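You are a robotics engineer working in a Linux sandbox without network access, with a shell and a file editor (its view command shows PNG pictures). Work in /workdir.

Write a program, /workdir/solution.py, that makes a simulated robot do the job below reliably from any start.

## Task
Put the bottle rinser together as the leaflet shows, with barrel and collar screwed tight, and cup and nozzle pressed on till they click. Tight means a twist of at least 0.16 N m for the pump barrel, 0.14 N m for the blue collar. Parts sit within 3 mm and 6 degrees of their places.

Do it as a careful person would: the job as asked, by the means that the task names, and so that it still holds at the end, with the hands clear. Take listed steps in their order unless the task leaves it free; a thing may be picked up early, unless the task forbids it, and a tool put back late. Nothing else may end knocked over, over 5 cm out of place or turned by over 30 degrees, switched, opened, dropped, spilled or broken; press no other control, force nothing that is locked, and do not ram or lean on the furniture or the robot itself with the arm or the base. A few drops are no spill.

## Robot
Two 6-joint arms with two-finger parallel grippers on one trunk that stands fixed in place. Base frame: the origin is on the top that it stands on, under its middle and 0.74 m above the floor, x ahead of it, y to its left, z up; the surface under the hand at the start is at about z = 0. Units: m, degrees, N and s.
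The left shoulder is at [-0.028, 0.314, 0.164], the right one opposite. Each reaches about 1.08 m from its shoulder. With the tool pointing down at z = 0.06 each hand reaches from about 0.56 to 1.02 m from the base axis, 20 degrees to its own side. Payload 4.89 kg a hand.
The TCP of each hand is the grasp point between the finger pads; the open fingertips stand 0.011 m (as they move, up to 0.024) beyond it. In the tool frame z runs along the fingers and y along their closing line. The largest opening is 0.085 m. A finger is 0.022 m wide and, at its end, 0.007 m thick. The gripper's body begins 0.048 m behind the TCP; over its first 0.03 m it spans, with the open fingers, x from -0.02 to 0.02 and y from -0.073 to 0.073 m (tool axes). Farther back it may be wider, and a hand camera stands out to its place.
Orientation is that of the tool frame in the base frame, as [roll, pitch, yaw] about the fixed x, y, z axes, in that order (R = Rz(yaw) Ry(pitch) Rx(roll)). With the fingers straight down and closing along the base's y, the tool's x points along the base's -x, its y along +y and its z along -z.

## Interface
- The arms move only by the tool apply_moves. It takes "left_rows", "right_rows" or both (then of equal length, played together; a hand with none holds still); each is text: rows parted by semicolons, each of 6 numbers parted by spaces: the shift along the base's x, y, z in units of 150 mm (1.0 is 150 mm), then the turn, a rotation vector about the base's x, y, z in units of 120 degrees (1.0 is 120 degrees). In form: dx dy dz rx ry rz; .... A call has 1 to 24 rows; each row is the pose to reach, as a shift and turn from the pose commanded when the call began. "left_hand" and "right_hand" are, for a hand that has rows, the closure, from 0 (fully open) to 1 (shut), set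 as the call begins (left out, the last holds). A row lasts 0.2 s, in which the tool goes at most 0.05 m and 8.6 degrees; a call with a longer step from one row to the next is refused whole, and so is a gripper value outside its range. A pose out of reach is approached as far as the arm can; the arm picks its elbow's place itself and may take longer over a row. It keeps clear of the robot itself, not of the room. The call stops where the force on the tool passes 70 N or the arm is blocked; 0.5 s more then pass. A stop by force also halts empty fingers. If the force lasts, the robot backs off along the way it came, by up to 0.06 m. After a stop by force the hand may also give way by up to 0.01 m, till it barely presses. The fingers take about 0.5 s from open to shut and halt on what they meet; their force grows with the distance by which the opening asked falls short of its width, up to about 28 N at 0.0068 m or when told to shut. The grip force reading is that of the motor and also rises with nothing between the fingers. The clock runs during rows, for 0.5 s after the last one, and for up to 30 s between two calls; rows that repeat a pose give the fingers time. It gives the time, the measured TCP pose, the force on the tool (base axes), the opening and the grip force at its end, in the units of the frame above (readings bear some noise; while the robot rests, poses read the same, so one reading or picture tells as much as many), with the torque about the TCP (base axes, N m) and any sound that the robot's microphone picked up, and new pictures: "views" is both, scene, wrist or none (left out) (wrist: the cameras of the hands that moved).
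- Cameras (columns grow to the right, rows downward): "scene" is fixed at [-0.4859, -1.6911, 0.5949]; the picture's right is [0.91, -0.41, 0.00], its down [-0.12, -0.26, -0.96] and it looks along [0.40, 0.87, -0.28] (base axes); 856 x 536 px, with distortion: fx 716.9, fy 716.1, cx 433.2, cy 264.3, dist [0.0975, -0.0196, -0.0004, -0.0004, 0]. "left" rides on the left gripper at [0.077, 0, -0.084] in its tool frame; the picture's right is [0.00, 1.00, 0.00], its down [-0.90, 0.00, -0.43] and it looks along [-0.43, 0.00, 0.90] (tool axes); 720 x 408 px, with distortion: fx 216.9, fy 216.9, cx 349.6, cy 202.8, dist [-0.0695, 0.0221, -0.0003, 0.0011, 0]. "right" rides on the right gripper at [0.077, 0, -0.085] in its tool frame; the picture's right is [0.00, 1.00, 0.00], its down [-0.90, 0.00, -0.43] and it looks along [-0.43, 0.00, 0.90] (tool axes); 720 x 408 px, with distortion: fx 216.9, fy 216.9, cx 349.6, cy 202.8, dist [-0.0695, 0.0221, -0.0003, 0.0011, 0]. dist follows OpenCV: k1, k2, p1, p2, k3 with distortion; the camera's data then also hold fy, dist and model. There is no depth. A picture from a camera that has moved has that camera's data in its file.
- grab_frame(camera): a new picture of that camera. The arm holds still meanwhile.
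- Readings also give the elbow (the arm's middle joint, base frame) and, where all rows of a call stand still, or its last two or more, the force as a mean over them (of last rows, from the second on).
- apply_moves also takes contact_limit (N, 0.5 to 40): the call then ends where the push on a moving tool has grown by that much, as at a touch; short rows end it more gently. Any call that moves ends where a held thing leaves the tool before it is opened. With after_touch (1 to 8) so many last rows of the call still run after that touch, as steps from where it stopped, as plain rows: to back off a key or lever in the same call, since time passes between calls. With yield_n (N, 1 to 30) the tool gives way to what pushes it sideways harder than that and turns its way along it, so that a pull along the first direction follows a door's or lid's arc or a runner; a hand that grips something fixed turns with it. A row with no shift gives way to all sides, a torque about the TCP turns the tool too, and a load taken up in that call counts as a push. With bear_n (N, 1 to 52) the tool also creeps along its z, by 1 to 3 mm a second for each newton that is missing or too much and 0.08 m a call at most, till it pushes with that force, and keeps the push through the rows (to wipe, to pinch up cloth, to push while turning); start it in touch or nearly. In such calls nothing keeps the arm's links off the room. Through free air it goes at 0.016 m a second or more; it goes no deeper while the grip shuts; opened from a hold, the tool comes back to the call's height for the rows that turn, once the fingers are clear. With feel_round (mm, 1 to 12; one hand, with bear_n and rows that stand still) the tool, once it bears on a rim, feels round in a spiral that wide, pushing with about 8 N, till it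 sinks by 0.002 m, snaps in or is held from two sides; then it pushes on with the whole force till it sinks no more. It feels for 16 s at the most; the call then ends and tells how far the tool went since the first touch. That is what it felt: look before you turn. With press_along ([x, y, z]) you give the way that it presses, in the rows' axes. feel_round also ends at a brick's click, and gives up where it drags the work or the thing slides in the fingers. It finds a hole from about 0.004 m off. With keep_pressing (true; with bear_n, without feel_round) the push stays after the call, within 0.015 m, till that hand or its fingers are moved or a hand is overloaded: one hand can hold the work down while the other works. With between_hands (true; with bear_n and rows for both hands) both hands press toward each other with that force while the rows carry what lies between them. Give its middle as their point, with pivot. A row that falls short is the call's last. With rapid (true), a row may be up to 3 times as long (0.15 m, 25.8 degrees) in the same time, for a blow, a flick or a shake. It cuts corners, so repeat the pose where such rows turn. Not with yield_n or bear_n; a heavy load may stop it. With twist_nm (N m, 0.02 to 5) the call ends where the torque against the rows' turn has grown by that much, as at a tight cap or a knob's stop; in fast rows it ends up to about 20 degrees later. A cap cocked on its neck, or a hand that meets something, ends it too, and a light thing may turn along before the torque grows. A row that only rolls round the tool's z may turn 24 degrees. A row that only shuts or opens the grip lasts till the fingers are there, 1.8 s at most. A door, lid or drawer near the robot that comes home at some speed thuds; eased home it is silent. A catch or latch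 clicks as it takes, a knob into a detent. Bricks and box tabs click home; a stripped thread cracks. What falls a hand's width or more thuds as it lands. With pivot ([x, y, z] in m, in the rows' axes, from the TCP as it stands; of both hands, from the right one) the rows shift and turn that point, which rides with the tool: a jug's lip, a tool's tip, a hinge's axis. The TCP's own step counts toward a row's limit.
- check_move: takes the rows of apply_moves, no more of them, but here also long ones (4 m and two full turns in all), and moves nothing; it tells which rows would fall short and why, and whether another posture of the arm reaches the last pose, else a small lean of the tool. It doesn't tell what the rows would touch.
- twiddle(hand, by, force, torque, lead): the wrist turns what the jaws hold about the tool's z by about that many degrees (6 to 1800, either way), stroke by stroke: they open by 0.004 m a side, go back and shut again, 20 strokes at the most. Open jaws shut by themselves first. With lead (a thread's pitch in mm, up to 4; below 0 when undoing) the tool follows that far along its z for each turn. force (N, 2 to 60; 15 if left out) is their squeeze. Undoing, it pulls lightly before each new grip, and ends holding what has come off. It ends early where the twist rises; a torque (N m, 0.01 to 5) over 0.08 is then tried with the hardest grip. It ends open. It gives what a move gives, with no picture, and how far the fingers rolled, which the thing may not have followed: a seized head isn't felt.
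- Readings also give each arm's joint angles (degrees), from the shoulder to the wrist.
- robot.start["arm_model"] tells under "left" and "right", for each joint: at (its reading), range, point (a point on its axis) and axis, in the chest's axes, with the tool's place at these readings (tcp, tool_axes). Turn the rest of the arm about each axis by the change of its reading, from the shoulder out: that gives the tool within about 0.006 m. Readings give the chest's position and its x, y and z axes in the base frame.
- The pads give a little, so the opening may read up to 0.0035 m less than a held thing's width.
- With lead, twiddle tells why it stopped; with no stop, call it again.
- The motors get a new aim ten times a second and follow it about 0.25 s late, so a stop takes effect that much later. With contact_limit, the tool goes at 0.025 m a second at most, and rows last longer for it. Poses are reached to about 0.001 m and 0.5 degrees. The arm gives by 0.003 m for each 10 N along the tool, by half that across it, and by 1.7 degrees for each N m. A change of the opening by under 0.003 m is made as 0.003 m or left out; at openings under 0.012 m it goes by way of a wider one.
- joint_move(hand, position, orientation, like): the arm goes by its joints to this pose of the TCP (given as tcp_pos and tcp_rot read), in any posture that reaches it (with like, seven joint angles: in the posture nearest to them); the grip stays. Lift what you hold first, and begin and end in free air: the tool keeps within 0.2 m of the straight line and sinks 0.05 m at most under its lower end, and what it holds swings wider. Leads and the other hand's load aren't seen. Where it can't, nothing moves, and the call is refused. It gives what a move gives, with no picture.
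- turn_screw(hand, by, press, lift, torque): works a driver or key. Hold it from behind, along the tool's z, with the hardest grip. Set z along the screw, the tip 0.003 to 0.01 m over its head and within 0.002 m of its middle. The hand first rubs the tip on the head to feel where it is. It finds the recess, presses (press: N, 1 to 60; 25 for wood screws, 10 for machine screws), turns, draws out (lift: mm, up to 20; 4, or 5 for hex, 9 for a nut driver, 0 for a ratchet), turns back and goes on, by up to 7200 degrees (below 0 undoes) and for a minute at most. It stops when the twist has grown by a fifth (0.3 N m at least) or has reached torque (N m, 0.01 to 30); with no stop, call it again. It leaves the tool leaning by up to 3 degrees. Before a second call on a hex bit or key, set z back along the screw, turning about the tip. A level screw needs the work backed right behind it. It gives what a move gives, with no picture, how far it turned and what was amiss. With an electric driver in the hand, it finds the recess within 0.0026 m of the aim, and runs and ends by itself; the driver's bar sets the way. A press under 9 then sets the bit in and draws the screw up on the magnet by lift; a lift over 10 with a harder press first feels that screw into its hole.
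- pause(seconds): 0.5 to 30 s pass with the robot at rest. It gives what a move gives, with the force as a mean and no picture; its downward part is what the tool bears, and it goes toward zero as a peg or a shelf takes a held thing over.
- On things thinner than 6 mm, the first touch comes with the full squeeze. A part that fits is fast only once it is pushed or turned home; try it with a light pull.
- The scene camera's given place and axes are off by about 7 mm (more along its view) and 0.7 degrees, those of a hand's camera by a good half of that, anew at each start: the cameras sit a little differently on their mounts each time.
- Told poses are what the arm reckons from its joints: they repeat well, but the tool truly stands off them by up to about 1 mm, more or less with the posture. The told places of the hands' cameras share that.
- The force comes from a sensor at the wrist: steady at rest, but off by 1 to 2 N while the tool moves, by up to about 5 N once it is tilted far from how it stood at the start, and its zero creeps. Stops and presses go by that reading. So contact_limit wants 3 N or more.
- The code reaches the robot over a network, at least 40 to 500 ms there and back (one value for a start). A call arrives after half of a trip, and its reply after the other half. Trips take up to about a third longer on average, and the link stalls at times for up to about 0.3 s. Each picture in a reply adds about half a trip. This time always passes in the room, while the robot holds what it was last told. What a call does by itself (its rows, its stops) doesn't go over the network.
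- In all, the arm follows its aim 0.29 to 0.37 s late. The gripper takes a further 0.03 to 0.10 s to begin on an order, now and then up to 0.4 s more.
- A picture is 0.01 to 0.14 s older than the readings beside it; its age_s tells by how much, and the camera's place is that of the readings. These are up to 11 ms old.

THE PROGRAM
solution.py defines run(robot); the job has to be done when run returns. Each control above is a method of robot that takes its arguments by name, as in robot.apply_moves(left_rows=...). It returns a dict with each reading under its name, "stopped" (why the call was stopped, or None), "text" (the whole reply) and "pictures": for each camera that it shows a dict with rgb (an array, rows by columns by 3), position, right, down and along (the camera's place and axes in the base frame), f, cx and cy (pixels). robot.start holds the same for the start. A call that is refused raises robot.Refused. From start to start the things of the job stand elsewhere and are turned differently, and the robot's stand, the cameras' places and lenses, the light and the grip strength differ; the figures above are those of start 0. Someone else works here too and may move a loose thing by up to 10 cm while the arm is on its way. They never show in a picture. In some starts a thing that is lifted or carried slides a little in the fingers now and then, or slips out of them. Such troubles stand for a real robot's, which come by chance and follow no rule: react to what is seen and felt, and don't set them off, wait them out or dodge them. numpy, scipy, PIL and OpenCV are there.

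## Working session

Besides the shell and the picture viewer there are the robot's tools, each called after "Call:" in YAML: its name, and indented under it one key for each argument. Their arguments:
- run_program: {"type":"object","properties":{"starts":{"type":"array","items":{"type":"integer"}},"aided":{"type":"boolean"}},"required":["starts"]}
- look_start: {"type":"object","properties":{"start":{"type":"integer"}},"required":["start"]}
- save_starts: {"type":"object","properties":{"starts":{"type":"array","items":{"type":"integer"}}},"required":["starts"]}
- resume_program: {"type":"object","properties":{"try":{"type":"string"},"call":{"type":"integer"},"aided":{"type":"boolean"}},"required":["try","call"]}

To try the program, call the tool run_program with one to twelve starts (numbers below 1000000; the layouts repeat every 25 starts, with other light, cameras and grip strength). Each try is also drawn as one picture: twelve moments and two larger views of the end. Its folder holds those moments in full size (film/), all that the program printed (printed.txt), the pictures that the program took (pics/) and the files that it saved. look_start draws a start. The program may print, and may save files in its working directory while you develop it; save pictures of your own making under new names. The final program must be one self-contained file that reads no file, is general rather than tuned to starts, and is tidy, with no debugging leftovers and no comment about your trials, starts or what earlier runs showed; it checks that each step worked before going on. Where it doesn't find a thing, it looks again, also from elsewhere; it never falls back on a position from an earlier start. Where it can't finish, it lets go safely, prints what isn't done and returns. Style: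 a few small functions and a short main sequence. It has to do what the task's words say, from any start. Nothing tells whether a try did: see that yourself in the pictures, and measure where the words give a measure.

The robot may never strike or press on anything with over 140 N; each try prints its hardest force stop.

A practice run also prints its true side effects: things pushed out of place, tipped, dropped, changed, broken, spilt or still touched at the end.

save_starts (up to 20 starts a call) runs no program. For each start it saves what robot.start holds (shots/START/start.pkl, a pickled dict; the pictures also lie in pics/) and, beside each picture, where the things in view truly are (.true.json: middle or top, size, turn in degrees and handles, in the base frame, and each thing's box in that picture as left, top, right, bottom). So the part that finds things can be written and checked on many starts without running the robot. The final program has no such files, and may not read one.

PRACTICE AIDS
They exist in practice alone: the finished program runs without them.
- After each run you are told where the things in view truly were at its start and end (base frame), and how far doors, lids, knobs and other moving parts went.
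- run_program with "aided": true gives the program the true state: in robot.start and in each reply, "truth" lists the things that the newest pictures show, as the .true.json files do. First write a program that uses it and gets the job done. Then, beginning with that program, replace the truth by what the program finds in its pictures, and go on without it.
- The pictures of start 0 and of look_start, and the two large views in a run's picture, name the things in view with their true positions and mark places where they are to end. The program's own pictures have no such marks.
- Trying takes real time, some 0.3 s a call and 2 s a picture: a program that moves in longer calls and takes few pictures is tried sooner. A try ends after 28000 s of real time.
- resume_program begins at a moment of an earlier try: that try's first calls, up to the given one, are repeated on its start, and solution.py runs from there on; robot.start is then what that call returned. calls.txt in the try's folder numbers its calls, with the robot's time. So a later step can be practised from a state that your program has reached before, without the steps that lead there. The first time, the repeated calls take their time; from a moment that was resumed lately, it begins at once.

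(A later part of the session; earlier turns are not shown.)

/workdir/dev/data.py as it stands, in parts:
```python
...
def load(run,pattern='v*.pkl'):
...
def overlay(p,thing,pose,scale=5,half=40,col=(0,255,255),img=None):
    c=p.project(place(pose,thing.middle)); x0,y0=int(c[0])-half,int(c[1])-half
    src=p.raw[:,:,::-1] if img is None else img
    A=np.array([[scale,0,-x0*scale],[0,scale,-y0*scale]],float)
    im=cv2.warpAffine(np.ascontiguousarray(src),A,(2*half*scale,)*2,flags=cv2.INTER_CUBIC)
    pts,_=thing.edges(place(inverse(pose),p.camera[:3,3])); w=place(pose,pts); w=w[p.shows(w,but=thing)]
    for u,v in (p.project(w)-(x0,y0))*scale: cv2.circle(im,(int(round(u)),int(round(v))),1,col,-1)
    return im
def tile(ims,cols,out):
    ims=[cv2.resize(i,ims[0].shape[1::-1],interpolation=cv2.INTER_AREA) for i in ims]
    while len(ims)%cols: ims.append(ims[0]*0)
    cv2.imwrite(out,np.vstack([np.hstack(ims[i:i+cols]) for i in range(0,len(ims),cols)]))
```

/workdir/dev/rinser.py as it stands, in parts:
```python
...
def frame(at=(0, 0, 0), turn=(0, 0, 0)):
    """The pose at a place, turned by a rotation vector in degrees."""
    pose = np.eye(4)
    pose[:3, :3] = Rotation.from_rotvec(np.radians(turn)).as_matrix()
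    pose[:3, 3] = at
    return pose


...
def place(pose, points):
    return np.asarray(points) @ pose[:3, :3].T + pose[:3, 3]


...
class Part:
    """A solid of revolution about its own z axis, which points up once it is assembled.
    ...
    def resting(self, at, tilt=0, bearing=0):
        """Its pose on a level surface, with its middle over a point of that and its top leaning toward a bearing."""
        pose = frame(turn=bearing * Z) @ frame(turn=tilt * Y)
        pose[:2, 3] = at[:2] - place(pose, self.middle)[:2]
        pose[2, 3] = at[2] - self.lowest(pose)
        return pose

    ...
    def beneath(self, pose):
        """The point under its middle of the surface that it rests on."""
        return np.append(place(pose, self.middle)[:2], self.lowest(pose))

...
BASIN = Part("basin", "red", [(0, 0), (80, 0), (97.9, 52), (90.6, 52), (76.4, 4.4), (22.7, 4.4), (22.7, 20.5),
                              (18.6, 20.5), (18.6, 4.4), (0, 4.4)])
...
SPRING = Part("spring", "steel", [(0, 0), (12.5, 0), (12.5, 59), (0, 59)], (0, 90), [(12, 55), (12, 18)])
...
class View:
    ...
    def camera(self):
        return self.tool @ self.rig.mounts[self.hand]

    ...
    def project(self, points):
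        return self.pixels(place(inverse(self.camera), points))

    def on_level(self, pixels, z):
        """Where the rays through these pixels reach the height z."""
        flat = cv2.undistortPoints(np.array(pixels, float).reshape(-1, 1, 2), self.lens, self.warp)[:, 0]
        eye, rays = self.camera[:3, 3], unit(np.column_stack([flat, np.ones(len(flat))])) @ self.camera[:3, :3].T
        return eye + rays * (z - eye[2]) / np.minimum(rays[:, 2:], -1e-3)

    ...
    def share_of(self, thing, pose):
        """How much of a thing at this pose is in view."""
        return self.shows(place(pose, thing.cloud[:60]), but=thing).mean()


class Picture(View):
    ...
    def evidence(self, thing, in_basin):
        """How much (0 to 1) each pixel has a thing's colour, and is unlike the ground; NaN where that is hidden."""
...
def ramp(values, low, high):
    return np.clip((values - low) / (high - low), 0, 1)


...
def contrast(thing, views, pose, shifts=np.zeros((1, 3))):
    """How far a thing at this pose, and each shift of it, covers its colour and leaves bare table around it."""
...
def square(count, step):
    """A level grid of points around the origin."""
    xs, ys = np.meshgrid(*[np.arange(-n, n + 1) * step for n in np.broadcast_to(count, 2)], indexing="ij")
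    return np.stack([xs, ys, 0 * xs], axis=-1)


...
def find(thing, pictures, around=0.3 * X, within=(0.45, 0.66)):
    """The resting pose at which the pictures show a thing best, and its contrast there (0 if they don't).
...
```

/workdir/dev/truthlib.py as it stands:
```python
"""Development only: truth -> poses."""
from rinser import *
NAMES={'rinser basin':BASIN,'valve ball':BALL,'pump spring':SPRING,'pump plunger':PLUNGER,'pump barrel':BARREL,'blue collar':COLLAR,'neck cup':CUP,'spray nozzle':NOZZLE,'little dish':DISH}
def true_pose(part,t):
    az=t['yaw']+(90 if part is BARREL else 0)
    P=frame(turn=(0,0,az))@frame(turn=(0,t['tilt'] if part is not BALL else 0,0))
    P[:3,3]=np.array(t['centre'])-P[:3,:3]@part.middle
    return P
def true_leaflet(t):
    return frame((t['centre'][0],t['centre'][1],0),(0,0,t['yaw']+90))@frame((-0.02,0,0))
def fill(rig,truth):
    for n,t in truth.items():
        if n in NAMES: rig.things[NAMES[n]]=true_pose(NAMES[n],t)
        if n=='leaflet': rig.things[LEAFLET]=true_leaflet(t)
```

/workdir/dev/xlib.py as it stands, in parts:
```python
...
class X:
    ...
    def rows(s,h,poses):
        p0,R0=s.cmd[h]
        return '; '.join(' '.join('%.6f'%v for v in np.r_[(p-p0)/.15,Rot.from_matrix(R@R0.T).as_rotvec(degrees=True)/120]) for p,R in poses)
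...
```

View /tmp/a.png

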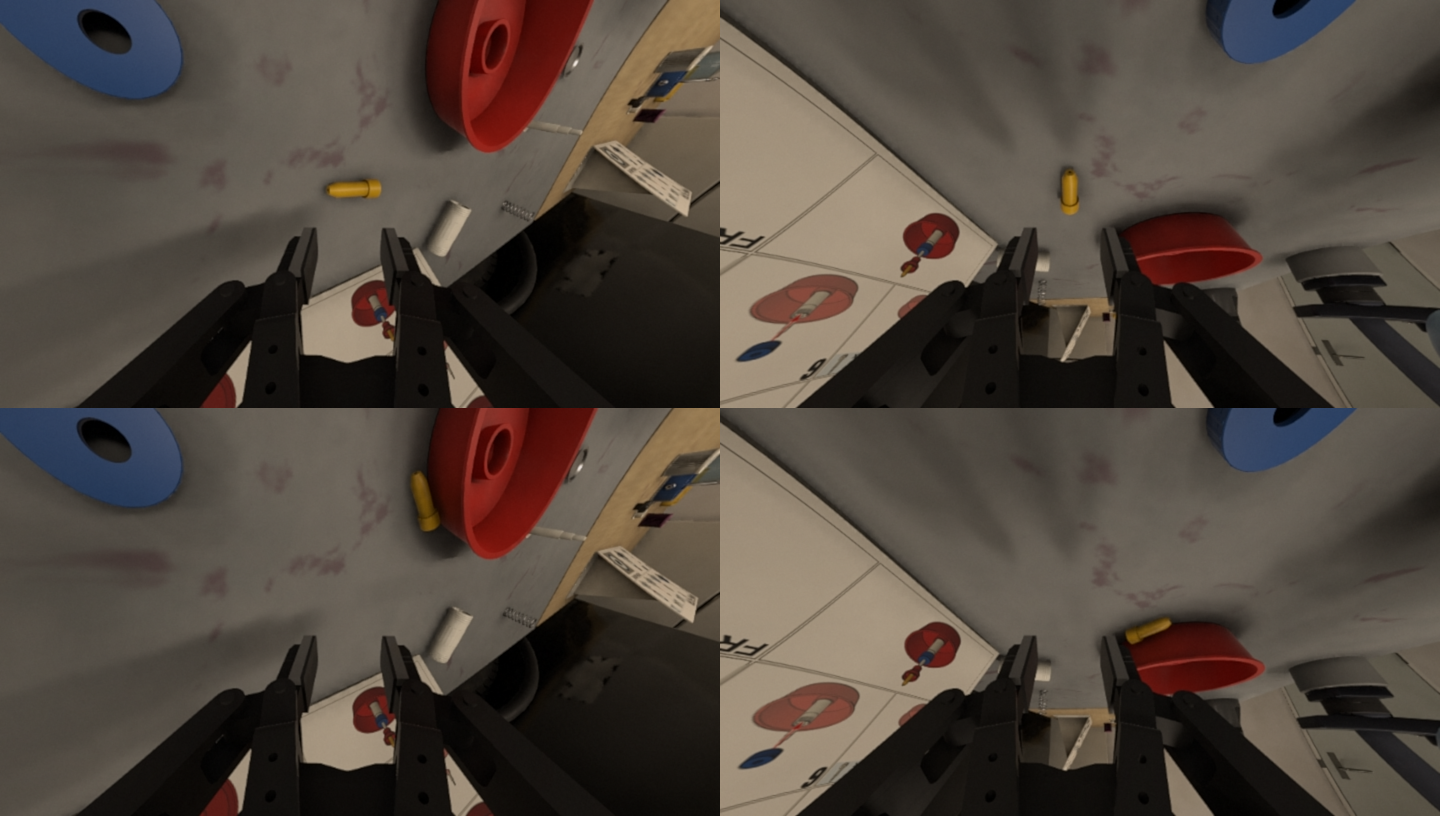

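```bash
cd /workdir/runs && grep -v "^      \[v" 019_start69/log.txt | grep -B7 -A8 "did not close" | cut -c1-170; echo; grep -B22 -A3 -m1 "spring is nowhere" 019_start75/log.txt | grep -v "^      \[v" | cut -c1-170;  echo; grep -B45 -A3 -m1 "spring is nowhere" 019_start79/log.txt | grep -v "^      \[v" | cut -c1-170
```

```text
move collar right ['left', 'right'] slant 0 0.069 None
      #382 t=1101.4 r {'right_hand': 0.184} pos=[0.3291, -0.1483, 0.1127] rot=[-180.0, 0.0, 135.1] F=[-0.6, 0.3, -0.3] T=[-0.03, -0.09, 0.02] w=0.0694  
review cup 0 0.83 [ 1.1 -0.6  0. ] 0
review collar 0 0.82 [-0.4 -0.5  0. ] 0
      #388 t=1119.1 r {'contact_limit': 5} pos=[0.329, -0.1486, 0.033] rot=[-180.0, 0.1, 134.9] F=[-0.1, -0.4, -0.3] T=[0.07, -0.01, 0.01] w=0.0694  
      #390 t=1122.4 r {'right_hand': 1.0} pos=[0.329, -0.1501, 0.0331] rot=[179.6, -0.3, 135.4] F=[-0.2, -0.1, -0.1] T=[0.02, 0.0, 0.01] w=0.0  
      #391 t=1124.0 r {'right_hand': 0.184} pos=[0.329, -0.1501, 0.0331] rot=[179.6, -0.3, 135.4] F=[-0.2, -0.2, -0.2] T=[0.04, 0.0, 0.02] w=0.0691  
Trying again: the fingers did not close on the collar.
move collar right ['left', 'right'] slant 0 0.069 None
      #395 t=1135.9 r {'right_hand': 0.184} pos=[0.329, -0.1491, 0.1129] rot=[-179.9, -0.1, -75.3] F=[0.1, 0.0, -0.1] T=[0.01, 0.0, 0.03] w=0.0691  
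review cup 0 0.88 [-0.2 -0.1  0. ] 0
review collar 0 -0.04 [-15.8 -18.4   0. ] 0
review collar 0.13 0.8 [-69.2  51.1   0. ] 0
move collar right ['left', 'right'] slant 0 0.069 None
      #401 t=1152.4 r {'right_hand': 0.184} pos=[0.2592, -0.0981, 0.1136] rot=[-179.9, -0.2, -29.9] F=[0.0, 0.0, -0.3] T=[0.02, 0.0, 0.03] w=0.0691  
review cup 0 0.81 [0.  0.4 0. ] 0

search spring 0 0.43 (array([ 0.274, -0.218,  0.03 ]), 0)
review cup 0 0.6 [-0.2 -0.3  0. ] 0
review nozzle 0 0.61 [-0.2  0.1  0. ] 0
review spring 0 0.22 [-0.1 -2.6  0. ] 0
review spring 0.13 0.22 [-0.1 -2.6  0. ] 0
search spring 2 -0.03 (array([-0.006, -0.213,  0.034]), 0)
search spring 0 0.42 (array([ 0.274, -0.22 ,  0.03 ]), 0)
review cup 0 0.53 [0.4 0.2 0. ] 0
review nozzle 0 0.68 [-0.4  0.1 -0. ] 0
review spring 0 0.34 [-0.4 -1.3 -0. ] 0
review spring 0.13 0.34 [-0.5 -1.4 -0. ] 0
search spring 2 -0.02 (array([-0.006, -0.212,  0.034]), 0)
Trying again: the spring is nowhere to be seen.
search spring 0 0.28 (array([ 0.275, -0.218,  0.03 ]), 0)

search ball 2 0.01 (array([ 0.185, -0.079,  0.012]), 0)
move spring right ['left', 'right'] slant 0 0.048 None
      #284 t=678.0 r {'right_hand': 0.435} pos=[0.5913, -0.0281, 0.1478] rot=[180.0, 0.2, 119.9] F=[-0.5, -0.7, -1.3] T=[0.11, -0.06, 0.0] w=0.0484  
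review spring 0 0.36 [ 1.5  0.4 -0. ] 0
review spring 0.13 0.36 [ 1.5  0.4 -0. ] 0
search spring 0 0.34 (array([ 0.593, -0.029,  0.03 ]), 0)
review spring 0 0.38 [-0.8  0.8  0. ] 0
review spring 0.13 0.4 [-1.2  1.3 -0. ] 0
search spring 2 0 None
search spring 0 0.45 (array([ 0.593, -0.028,  0.03 ]), 0)
review spring 0 0.39 [-1.8  0.4  0. ] 0
review spring 0.13 0.39 [-1.8  0.4  0. ] 0
search spring 2 -0.03 (array([ 0.159, -0.138,  0.034]), 0)
search spring 0 0.45 (array([ 0.592, -0.028,  0.03 ]), 0)
review spring 0 0.31 [0.9 1.6 0. ] 0
review spring 0.13 0.31 [0.9 1.6 0. ] 0
search spring 2 -0.03 (array([ 0.251, -0.199,  0.034]), 0)
search spring 0 0.46 (array([ 0.592, -0.028,  0.03 ]), 0)
review spring 0 0.44 [-0.3  0.9 -0. ] 0
review spring 0.13 0.44 [-0.3  0.9 -0. ] 0
search spring 2 -0.02 (array([ 0.253, -0.193,  0.017]), 90)
Trying again: the spring is nowhere to be seen.
search spring 0 0.31 (array([ 0.593, -0.027,  0.03 ]), 0)
```

```bash
cd /workdir/dev && export OMP_NUM_THREADS=1 && cat > /tmp/sp.py <<'EOF'
import sys; sys.path.insert(0,'/workdir/dev')
from data import *
import pickle
# gather close pictures of the spring on the table from all runs
out=[]
for run in sorted(glob.glob('/workdir/runs/01[459]_*')):
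    rig,pics=load(run,'v*_spring.pkl'); n=0
    for p in pics:
        t=p.fresh.get('pump spring')
        if not t or p.rig.held or t['centre'][2]>.036: continue
        P=true_pose(SPRING,t); P=SPRING.resting(np.array(t['centre'])*(1,1,0),0 if t['tilt']<45 or t['tilt']>135 else 90,t['yaw'])
        d=np.linalg.norm(p.camera[:3,3]-t['centre'])
        if d<.29 and p.share_of(SPRING,P)>.6 and n<6: out.append((p.file,P)); n+=1
pickle.dump(out,open('/tmp/springs.pkl','wb')); print(len(out))
EOF
python /tmp/sp.py; cat > /tmp/sp2.py <<'EOF'
import sys; sys.path.insert(0,'/workdir/dev')
from data import *
L=pickle.load(open('/tmp/springs.pkl','rb')); rows=[]
for f,P in L:
    rig,(p,)=load(os.path.dirname(f),os.path.basename(f)); ev=p.evidence(SPRING,False)
    s=max(contrast(SPRING,[(p,ev)],P,square(2,.001).reshape(-1,3)))
    rows.append((s,f[-28:-11],overlay(p,SPRING,P,scale=2,half=55,col=(0,0,0))*0+cv2.warpAffine(np.ascontiguousarray(p.raw[:,:,::-1]),np.array([[2,0,0],[0,2,0]],float)-np.c_[np.zeros((2,2)),2*(p.project(place(P,SPRING.middle)).astype(int)-55)],(220,220)),overlay(p,SPRING,P,scale=2,half=55,img=(np.dstack([np.nan_to_num(ev[...,1]),np.nan_to_num(ev[...,0]),np.isnan(ev[...,0])*.5])*255).astype(np.uint8))))
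rows.sort(key=lambda r:r[0]); print([(round(float(r[0]),2),r[1]) for r in rows[:16]], np.percentile([r[0] for r in rows],(10,25,50,75)))
tile([r[2] for r in rows[:8]]+[r[3] for r in rows[:8]]+[r[2] for r in rows[8:16]]+[r[3] for r in rows[8:16]],8,'/tmp/a.png')
EOF
python /tmp/sp2.py
```

```text
62
[(-1.0, '19_start69/v075_r'), (-1.0, '19_start69/v080_r'), (-1.0, '19_start69/v081_r'), (-1.0, '19_start69/v082_r'), (-1.0, '19_start76/v073_r'), (-1.0, '19_start76/v078_r'), (-1.0, '19_start76/v079_l'), (-1.0, '19_start76/v080_l'), (-0.05, '19_start74/v081_l'), (0.05, '19_start74/v080_r'), (0.05, '19_start74/v083_l'), (0.11, '19_start74/v082_l'), (0.26, '19_start79/v071_r'), (0.28, '19_start75/v095_r'), (0.31, '19_start75/v091_r'), (0.32, '19_start79/v072_r')] [-1.          0.32233662  0.59353886  0.67851886]
```

View /tmp/a.png

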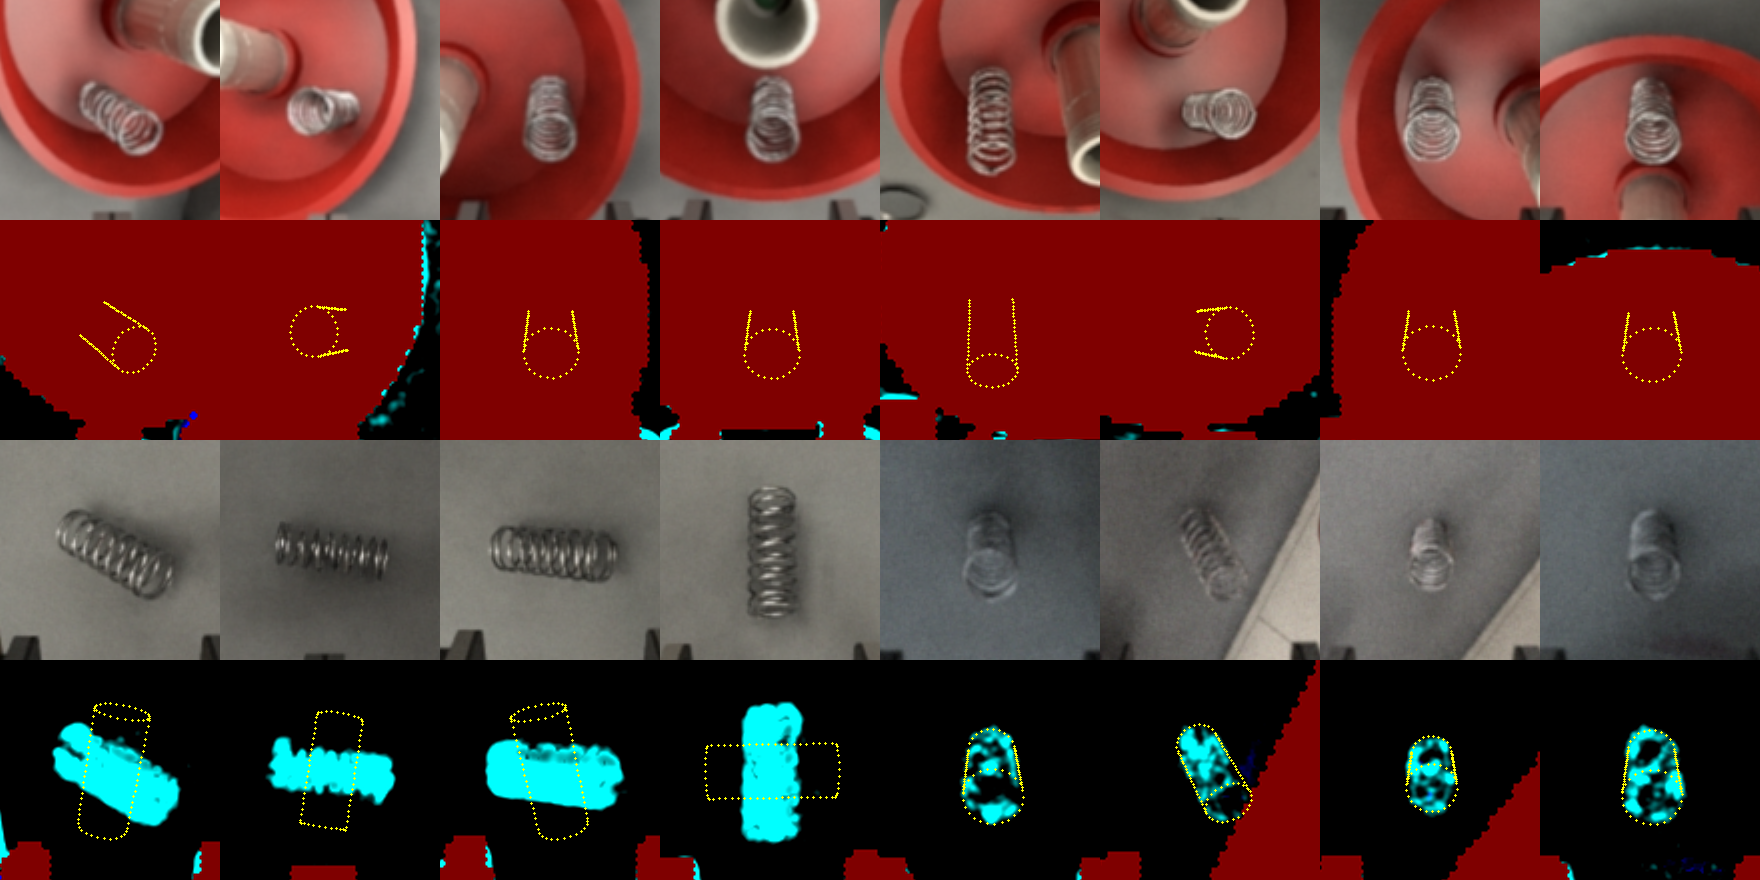

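```bash
cd /workdir/dev && export OMP_NUM_THREADS=1 && cat > t_spring.py <<'EOF'
"""Development only: spring evidence, true springs against decoys."""
import sys,inspect
from data import *
import rinser as M
src=inspect.getsource(M.colour_images)
old=[l for l in src.split('\n') if l.startswith('    steel =')][0]
VAR={'now':old,
'lo':"    steel = ramp(grain / np.median(grain[2::4, 2::4][grey]), 2.2, 5) * pale",
'cl':"    steel = ramp(cv2.morphologyEx(grain, cv2.MORPH_CLOSE, np.ones((7, 7))) / np.median(grain[2::4, 2::4][grey]), 3, 7) * pale",
'cl5':"    steel = ramp(cv2.morphologyEx(grain, cv2.MORPH_CLOSE, np.ones((7, 7))) / np.median(grain[2::4, 2::4][grey]), 2.6, 5) * pale",
'op':"    steel = ramp(cv2.morphologyEx(cv2.morphologyEx(grain, cv2.MORPH_CLOSE, np.ones((7, 7))),cv2.MORPH_OPEN,np.ones((7,7))) / np.median(grain[2::4, 2::4][grey]), 2.2, 4.5) * pale",
}
L=pickle.load(open('/tmp/springs.pkl','rb')); pos=[]
for f,P in L:
    rig,(p,)=load(os.path.dirname(f),os.path.basename(f))
    if np.linalg.norm((P-p.rig.things[BASIN])[:2,3])>.1: pos.append((p,P))
neg=[]
for run in sorted(glob.glob('/workdir/runs/01[59]_*'))[::1]:
    fs=sorted(glob.glob(run+'/v*_ball.pkl'))[:1]+sorted(glob.glob(run+'/v*_plunger.pkl'))[-5:-4]+sorted(glob.glob(run+'/v*_nozzle.pkl'))[:1]
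    for f in fs:
        rig,(p,)=load(run,os.path.basename(f)); neg.append(p)
for name in sys.argv[1:]:
    exec(src.replace(old,VAR[name]),M.__dict__)
    ps=[]
    for p,P in pos:
        pose,s=find(SPRING,[p],SPRING.beneath(P),0); ps.append((s,np.linalg.norm(place(pose,SPRING.middle)-place(P,SPRING.middle))*1000))
    ns=[]
    for p in neg:
        at=p.on_level([[360,200]],0)[0]; keep=dict(p.rig.things)
        t=p.truth.get('pump spring')
        if t: p.rig.things[Part('x','',[(0,0),(22,0),(22,70),(0,70)])]=frame(np.array(t['centre'])*(1,1,0))
        pose,s=find(SPRING,[p],at*(1,1,0),.13); ns.append((round(float(s),2),p.file[-23:-11])); p.rig.things=keep
    ps=np.array(ps); print(name,'true',np.sort(ps[:,0])[:10].round(2),np.median(ps[:,0]).round(2),'err',np.sort(ps[:,1])[-5:].round(1),'decoy',sorted(ns)[-6:],flush=True)
EOF
python t_spring.py now lo op & python t_spring.py cl cl5; wait
```

```text
now true [0.22 0.27 0.29 0.3  0.33 0.34 0.34 0.36 0.37 0.39] 0.56 err [ 2.2  2.3  7.2  7.6 13.1] decoy [(0.3, 'art58/v023_r'), (0.31, 'start78/v043'), (0.34, 'start73/v038'), (0.39, 'art77/v023_r'), (0.44, 'start69/v051'), (0.5, 'start72/v041')]
cl true [0.42 0.43 0.43 0.45 0.45 0.45 0.46 0.47 0.48 0.48] 0.59 err [1.8 1.8 1.8 2.2 7.6] decoy [(0.31, 'rt73/v082_l_'), (0.33, 'rt71/v087_r_'), (0.36, 'art69/v023_r'), (0.36, 'start73/v038'), (0.41, 'art77/v023_r'), (0.58, 'start72/v041')]
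cl5 true [0.34 0.35 0.37 0.38 0.39 0.39 0.4  0.4  0.44 0.45] 0.58 err [ 2.6  2.6  3.5  4.  17. ] decoy [(0.36, 'art72/v023_r'), (0.37, 'rt57/v028_l_'), (0.37, 'rt71/v087_r_'), (0.38, 'art69/v023_r'), (0.47, 'start73/v038'), (0.59, 'start72/v041')]
lo true [0.37 0.38 0.39 0.41 0.41 0.41 0.42 0.42 0.43 0.43] 0.54 err [ 2.4  2.6  4.7  7.6 10.1] decoy [(0.33, 'rt57/v028_l_'), (0.34, 'art58/v023_r'), (0.38, 'art69/v023_r'), (0.41, 'rt71/v087_r_'), (0.45, 'start72/v041'), (0.45, 'start73/v038')]
op true [0.3  0.33 0.33 0.34 0.34 0.34 0.34 0.38 0.39 0.41] 0.57 err [ 5.9  6.4  7.2  7.6 17. ] decoy [(0.34, 'art76/v023_l'), (0.41, 'rt57/v028_l_'), (0.45, 'rt71/v087_r_'), (0.46, 'start73/v038'), (0.47, 'art69/v023_r'), (0.58, 'start72/v041')]
```

```bash
cd /workdir/dev && export OMP_NUM_THREADS=1 && cat > /tmp/sp3.py <<'EOF'
import sys; sys.argv=sys.argv[:1]; sys.path.insert(0,'/workdir/dev')
from t_spring import *
exec(src.replace(old,VAR['cl']),M.__dict__)
ims=[];ev=[]
def show(p,pose):
    e=p.evidence(SPRING,False); ims.append(overlay(p,SPRING,pose,scale=2,half=55)); ev.append(overlay(p,SPRING,pose,scale=2,half=55,img=(np.dstack([np.nan_to_num(e[...,1]),np.nan_to_num(e[...,0]),np.isnan(e[...,0])*.5])*255).astype(np.uint8)))
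for p in neg:
    if any(k in p.file for k in ('start72/v041','art77/v023_r','start73/v038','art69/v023_r')):
        at=p.on_level([[360,200]],0)[0]; t=p.truth.get('pump spring')
        p.rig.things[Part('x','',[(0,0),(22,0),(22,70),(0,70)])]=frame(np.array(t['centre'])*(1,1,0))
        pose,s=find(SPRING,[p],at*(1,1,0),.13); print(p.file[-23:],s,np.linalg.norm(pose[:3,3]-p.camera[:3,3])); show(p,pose)
r=[]
for p,P in pos:
    pose,s=find(SPRING,[p],SPRING.beneath(P),0); r.append((s,p,pose,np.linalg.norm(place(pose,SPRING.middle)-place(P,SPRING.middle))))
for s,p,pose,e in sorted(r,key=lambda a:a[0])[:3]+[max(r,key=lambda a:a[3])]: show(p,pose); print(p.file[-26:],s,e)
tile(ims+ev,8,'/tmp/a.png')
EOF
python /tmp/sp3.py
```

```text
art69/v023_r_nozzle.pkl 0.362394880002872 0.1876366518408103
start72/v041_l_ball.pkl 0.5810345460176307 0.20786350567469059
start73/v038_r_ball.pkl 0.35955232025445616 0.21216173720791237
art77/v023_r_nozzle.pkl 0.40801434760341104 0.1961098619636038
_start63/v039_l_spring.pkl 0.4248118032425823 0.0017814562369974345
_start70/v046_l_spring.pkl 0.43301751463511295 0.0009009000212696286
_start75/v095_r_spring.pkl 0.43313258926873255 0.0018329781755312055
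_start69/v071_r_spring.pkl 0.5740678998052431 0.00761226461360847
```

View /tmp/a.png

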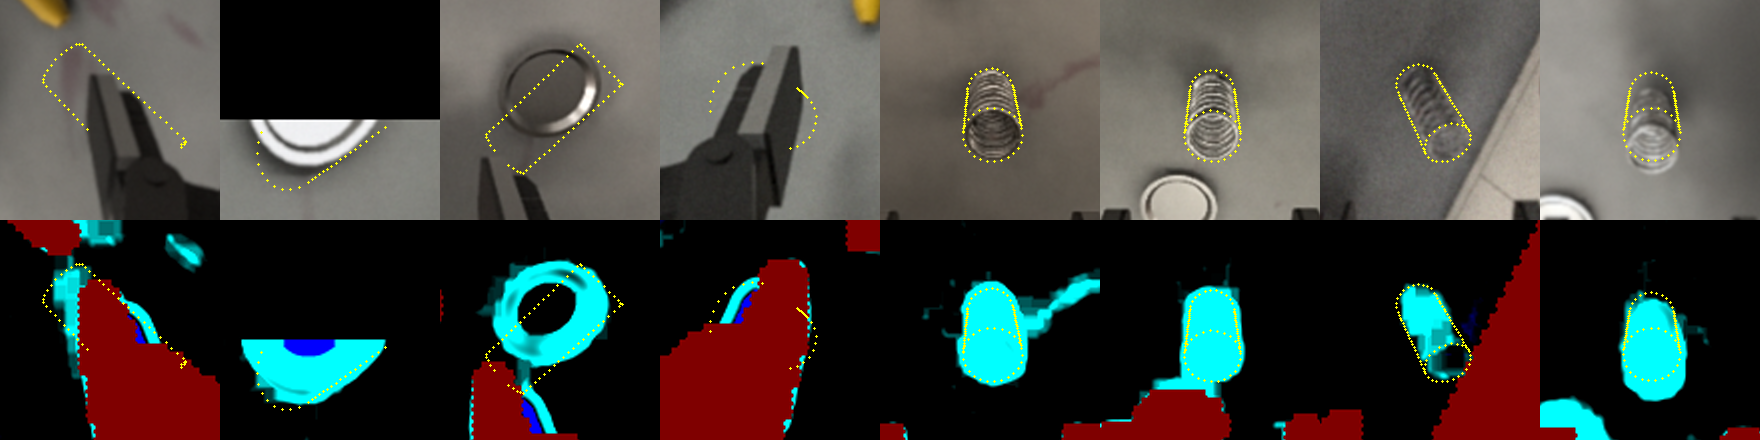

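```bash
cd /workdir/dev && export OMP_NUM_THREADS=1 && python - <<'EOF'
s=open('t_spring.py').read()
s=s.replace("}\nL=",'''\'e3':"    steel = ramp(cv2.erode(cv2.dilate(grain, np.ones((7, 7))), np.ones((9, 9))) / np.median(grain[2::4, 2::4][grey]), 2.6, 5.5) * pale",
'e5':"    steel = ramp(cv2.erode(cv2.dilate(grain, np.ones((7, 7))), np.ones((11, 11))) / np.median(grain[2::4, 2::4][grey]), 2.2, 4.5) * pale",
'e4':"    steel = ramp(cv2.erode(cv2.dilate(grain, np.ones((7, 7))), np.ones((11, 11))) / np.median(grain[2::4, 2::4][grey]), 2.5, 6) * pale",
'e2':"    steel = ramp(cv2.erode(cv2.dilate(grain, np.ones((5, 5))), np.ones((9, 9))) / np.median(grain[2::4, 2::4][grey]), 2, 4) * pale",
}
L=''')
open('t_spring.py','w').write(s)
EOF
python t_spring.py e3 e5 & python t_spring.py e4 e2; wait; cat t_find.py | head -40
```

```text
e4 true [0.36 0.37 0.47 0.49 0.51 0.52 0.54 0.59 0.59 0.6 ] 0.72 err [1.9 2.3 2.4 2.8 7.2] decoy [(0.28, 'start77/v057'), (0.29, 'start73/v038'), (0.31, 'rt71/v087_r_'), (0.32, 'art69/v023_r'), (0.36, 'start69/v051'), (0.46, 'start72/v041')]
e3 true [0.47 0.47 0.51 0.52 0.52 0.53 0.54 0.56 0.56 0.57] 0.69 err [1.9 2.1 2.3 2.8 7.3] decoy [(0.28, 'rt57/v028_l_'), (0.34, 'start78/v043'), (0.36, 'rt71/v087_r_'), (0.39, 'art69/v023_r'), (0.41, 'start73/v038'), (0.49, 'start72/v041')]
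e2 true [0.48 0.49 0.53 0.55 0.57 0.57 0.58 0.59 0.59 0.61] 0.69 err [1.9 2.  2.3 2.8 7.3] decoy [(0.3, 'art72/v023_r'), (0.33, 'rt57/v028_l_'), (0.39, 'start73/v038'), (0.4, 'rt71/v087_r_'), (0.44, 'art69/v023_r'), (0.44, 'start72/v041')]
e5 true [0.46 0.48 0.51 0.52 0.55 0.56 0.59 0.61 0.61 0.61] 0.7 err [2.  2.3 2.3 2.8 7.3] decoy [(0.26, 'start77/v057'), (0.33, 'rt57/v028_l_'), (0.35, 'art69/v023_r'), (0.37, 'start73/v038'), (0.4, 'rt71/v087_r_'), (0.45, 'start72/v041')]
"""Development only: survey detection against truth."""
import sys,time
from data import *
runs=sorted(glob.glob('/workdir/runs/013*')+glob.glob('/workdir/runs/011*'))
runs=runs[int(sys.argv[1])::2]
for run in runs:
    rig,pics=load(run); tr=pics[-1].truth; pics=[p for p in pics if p.tag.startswith('survey') or '011' in run and p.tag]
    T={NAMES.get(n,LEAFLET):(true_pose(NAMES[n],t) if n in NAMES else true_leaflet(t)) for n,t in tr.items() if n in NAMES or n=='leaflet'}
    out=[]; t0=time.time()
    for thing in THINGS:
        F=find(thing,pics)
        if not F: out.append(thing.name[:3]+' none'); continue
        b=F[0]; pose,m=fitted_at_rest(thing,pics,*b[1:]); sec=[f[0] for f in F if np.linalg.norm(f[1]-b[1])>thing.span]
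        e=1e3*np.linalg.norm((place(pose,thing.middle)-place(T[thing],thing.middle))[:2]) if thing in T else -1
        out.append('%s %.0f(%.0f/%.0f%s)'%(thing.name[:3].upper() if e>15 else thing.name[:3],e,100*b[0],100*max(sec,default=0),'' if b[2]==thing.tilts[0] else ' T%d'%b[2]))
        if b[0]>.2: rig.things[thing]=pose
    print(run[-2:],' '.join(out),'%.0fs'%(time.time()-t0),flush=True)
```

```bash
cd /workdir; ls; ls dev; wc -l dev/s*_*.py
```

```text
dev
pics
runs
shots
solution.py
start0
__pycache__
bak7
build.sh
bundle.pkl
bundle.py
data.py
ed.py
fake.py
inhand.py
kin.py
layouts.json
layouts.py
merge_truth.py
mont.py
patch.py
rec.py
resume.py
rinser.py
s1_geometry.py
s2_things.py
s3_robot.py
s4_motion.py
s5_pictures.py
s6_looking.py
s7_handling.py
s8_job.py
sabotage.py
selfgap.py
slots
t_close.py
t_find.py
t_grip.py
t_grip2.py
t_plan.py
t_seat.py
t_spring.py
truthlib.py
world.py
wrapper.py
xlib.py
   90 dev/s1_geometry.py
  144 dev/s2_things.py
   90 dev/s3_robot.py
  275 dev/s4_motion.py
  269 dev/s5_pictures.py
  215 dev/s6_looking.py
  244 dev/s7_handling.py
  229 dev/s8_job.py
 1556 total
```

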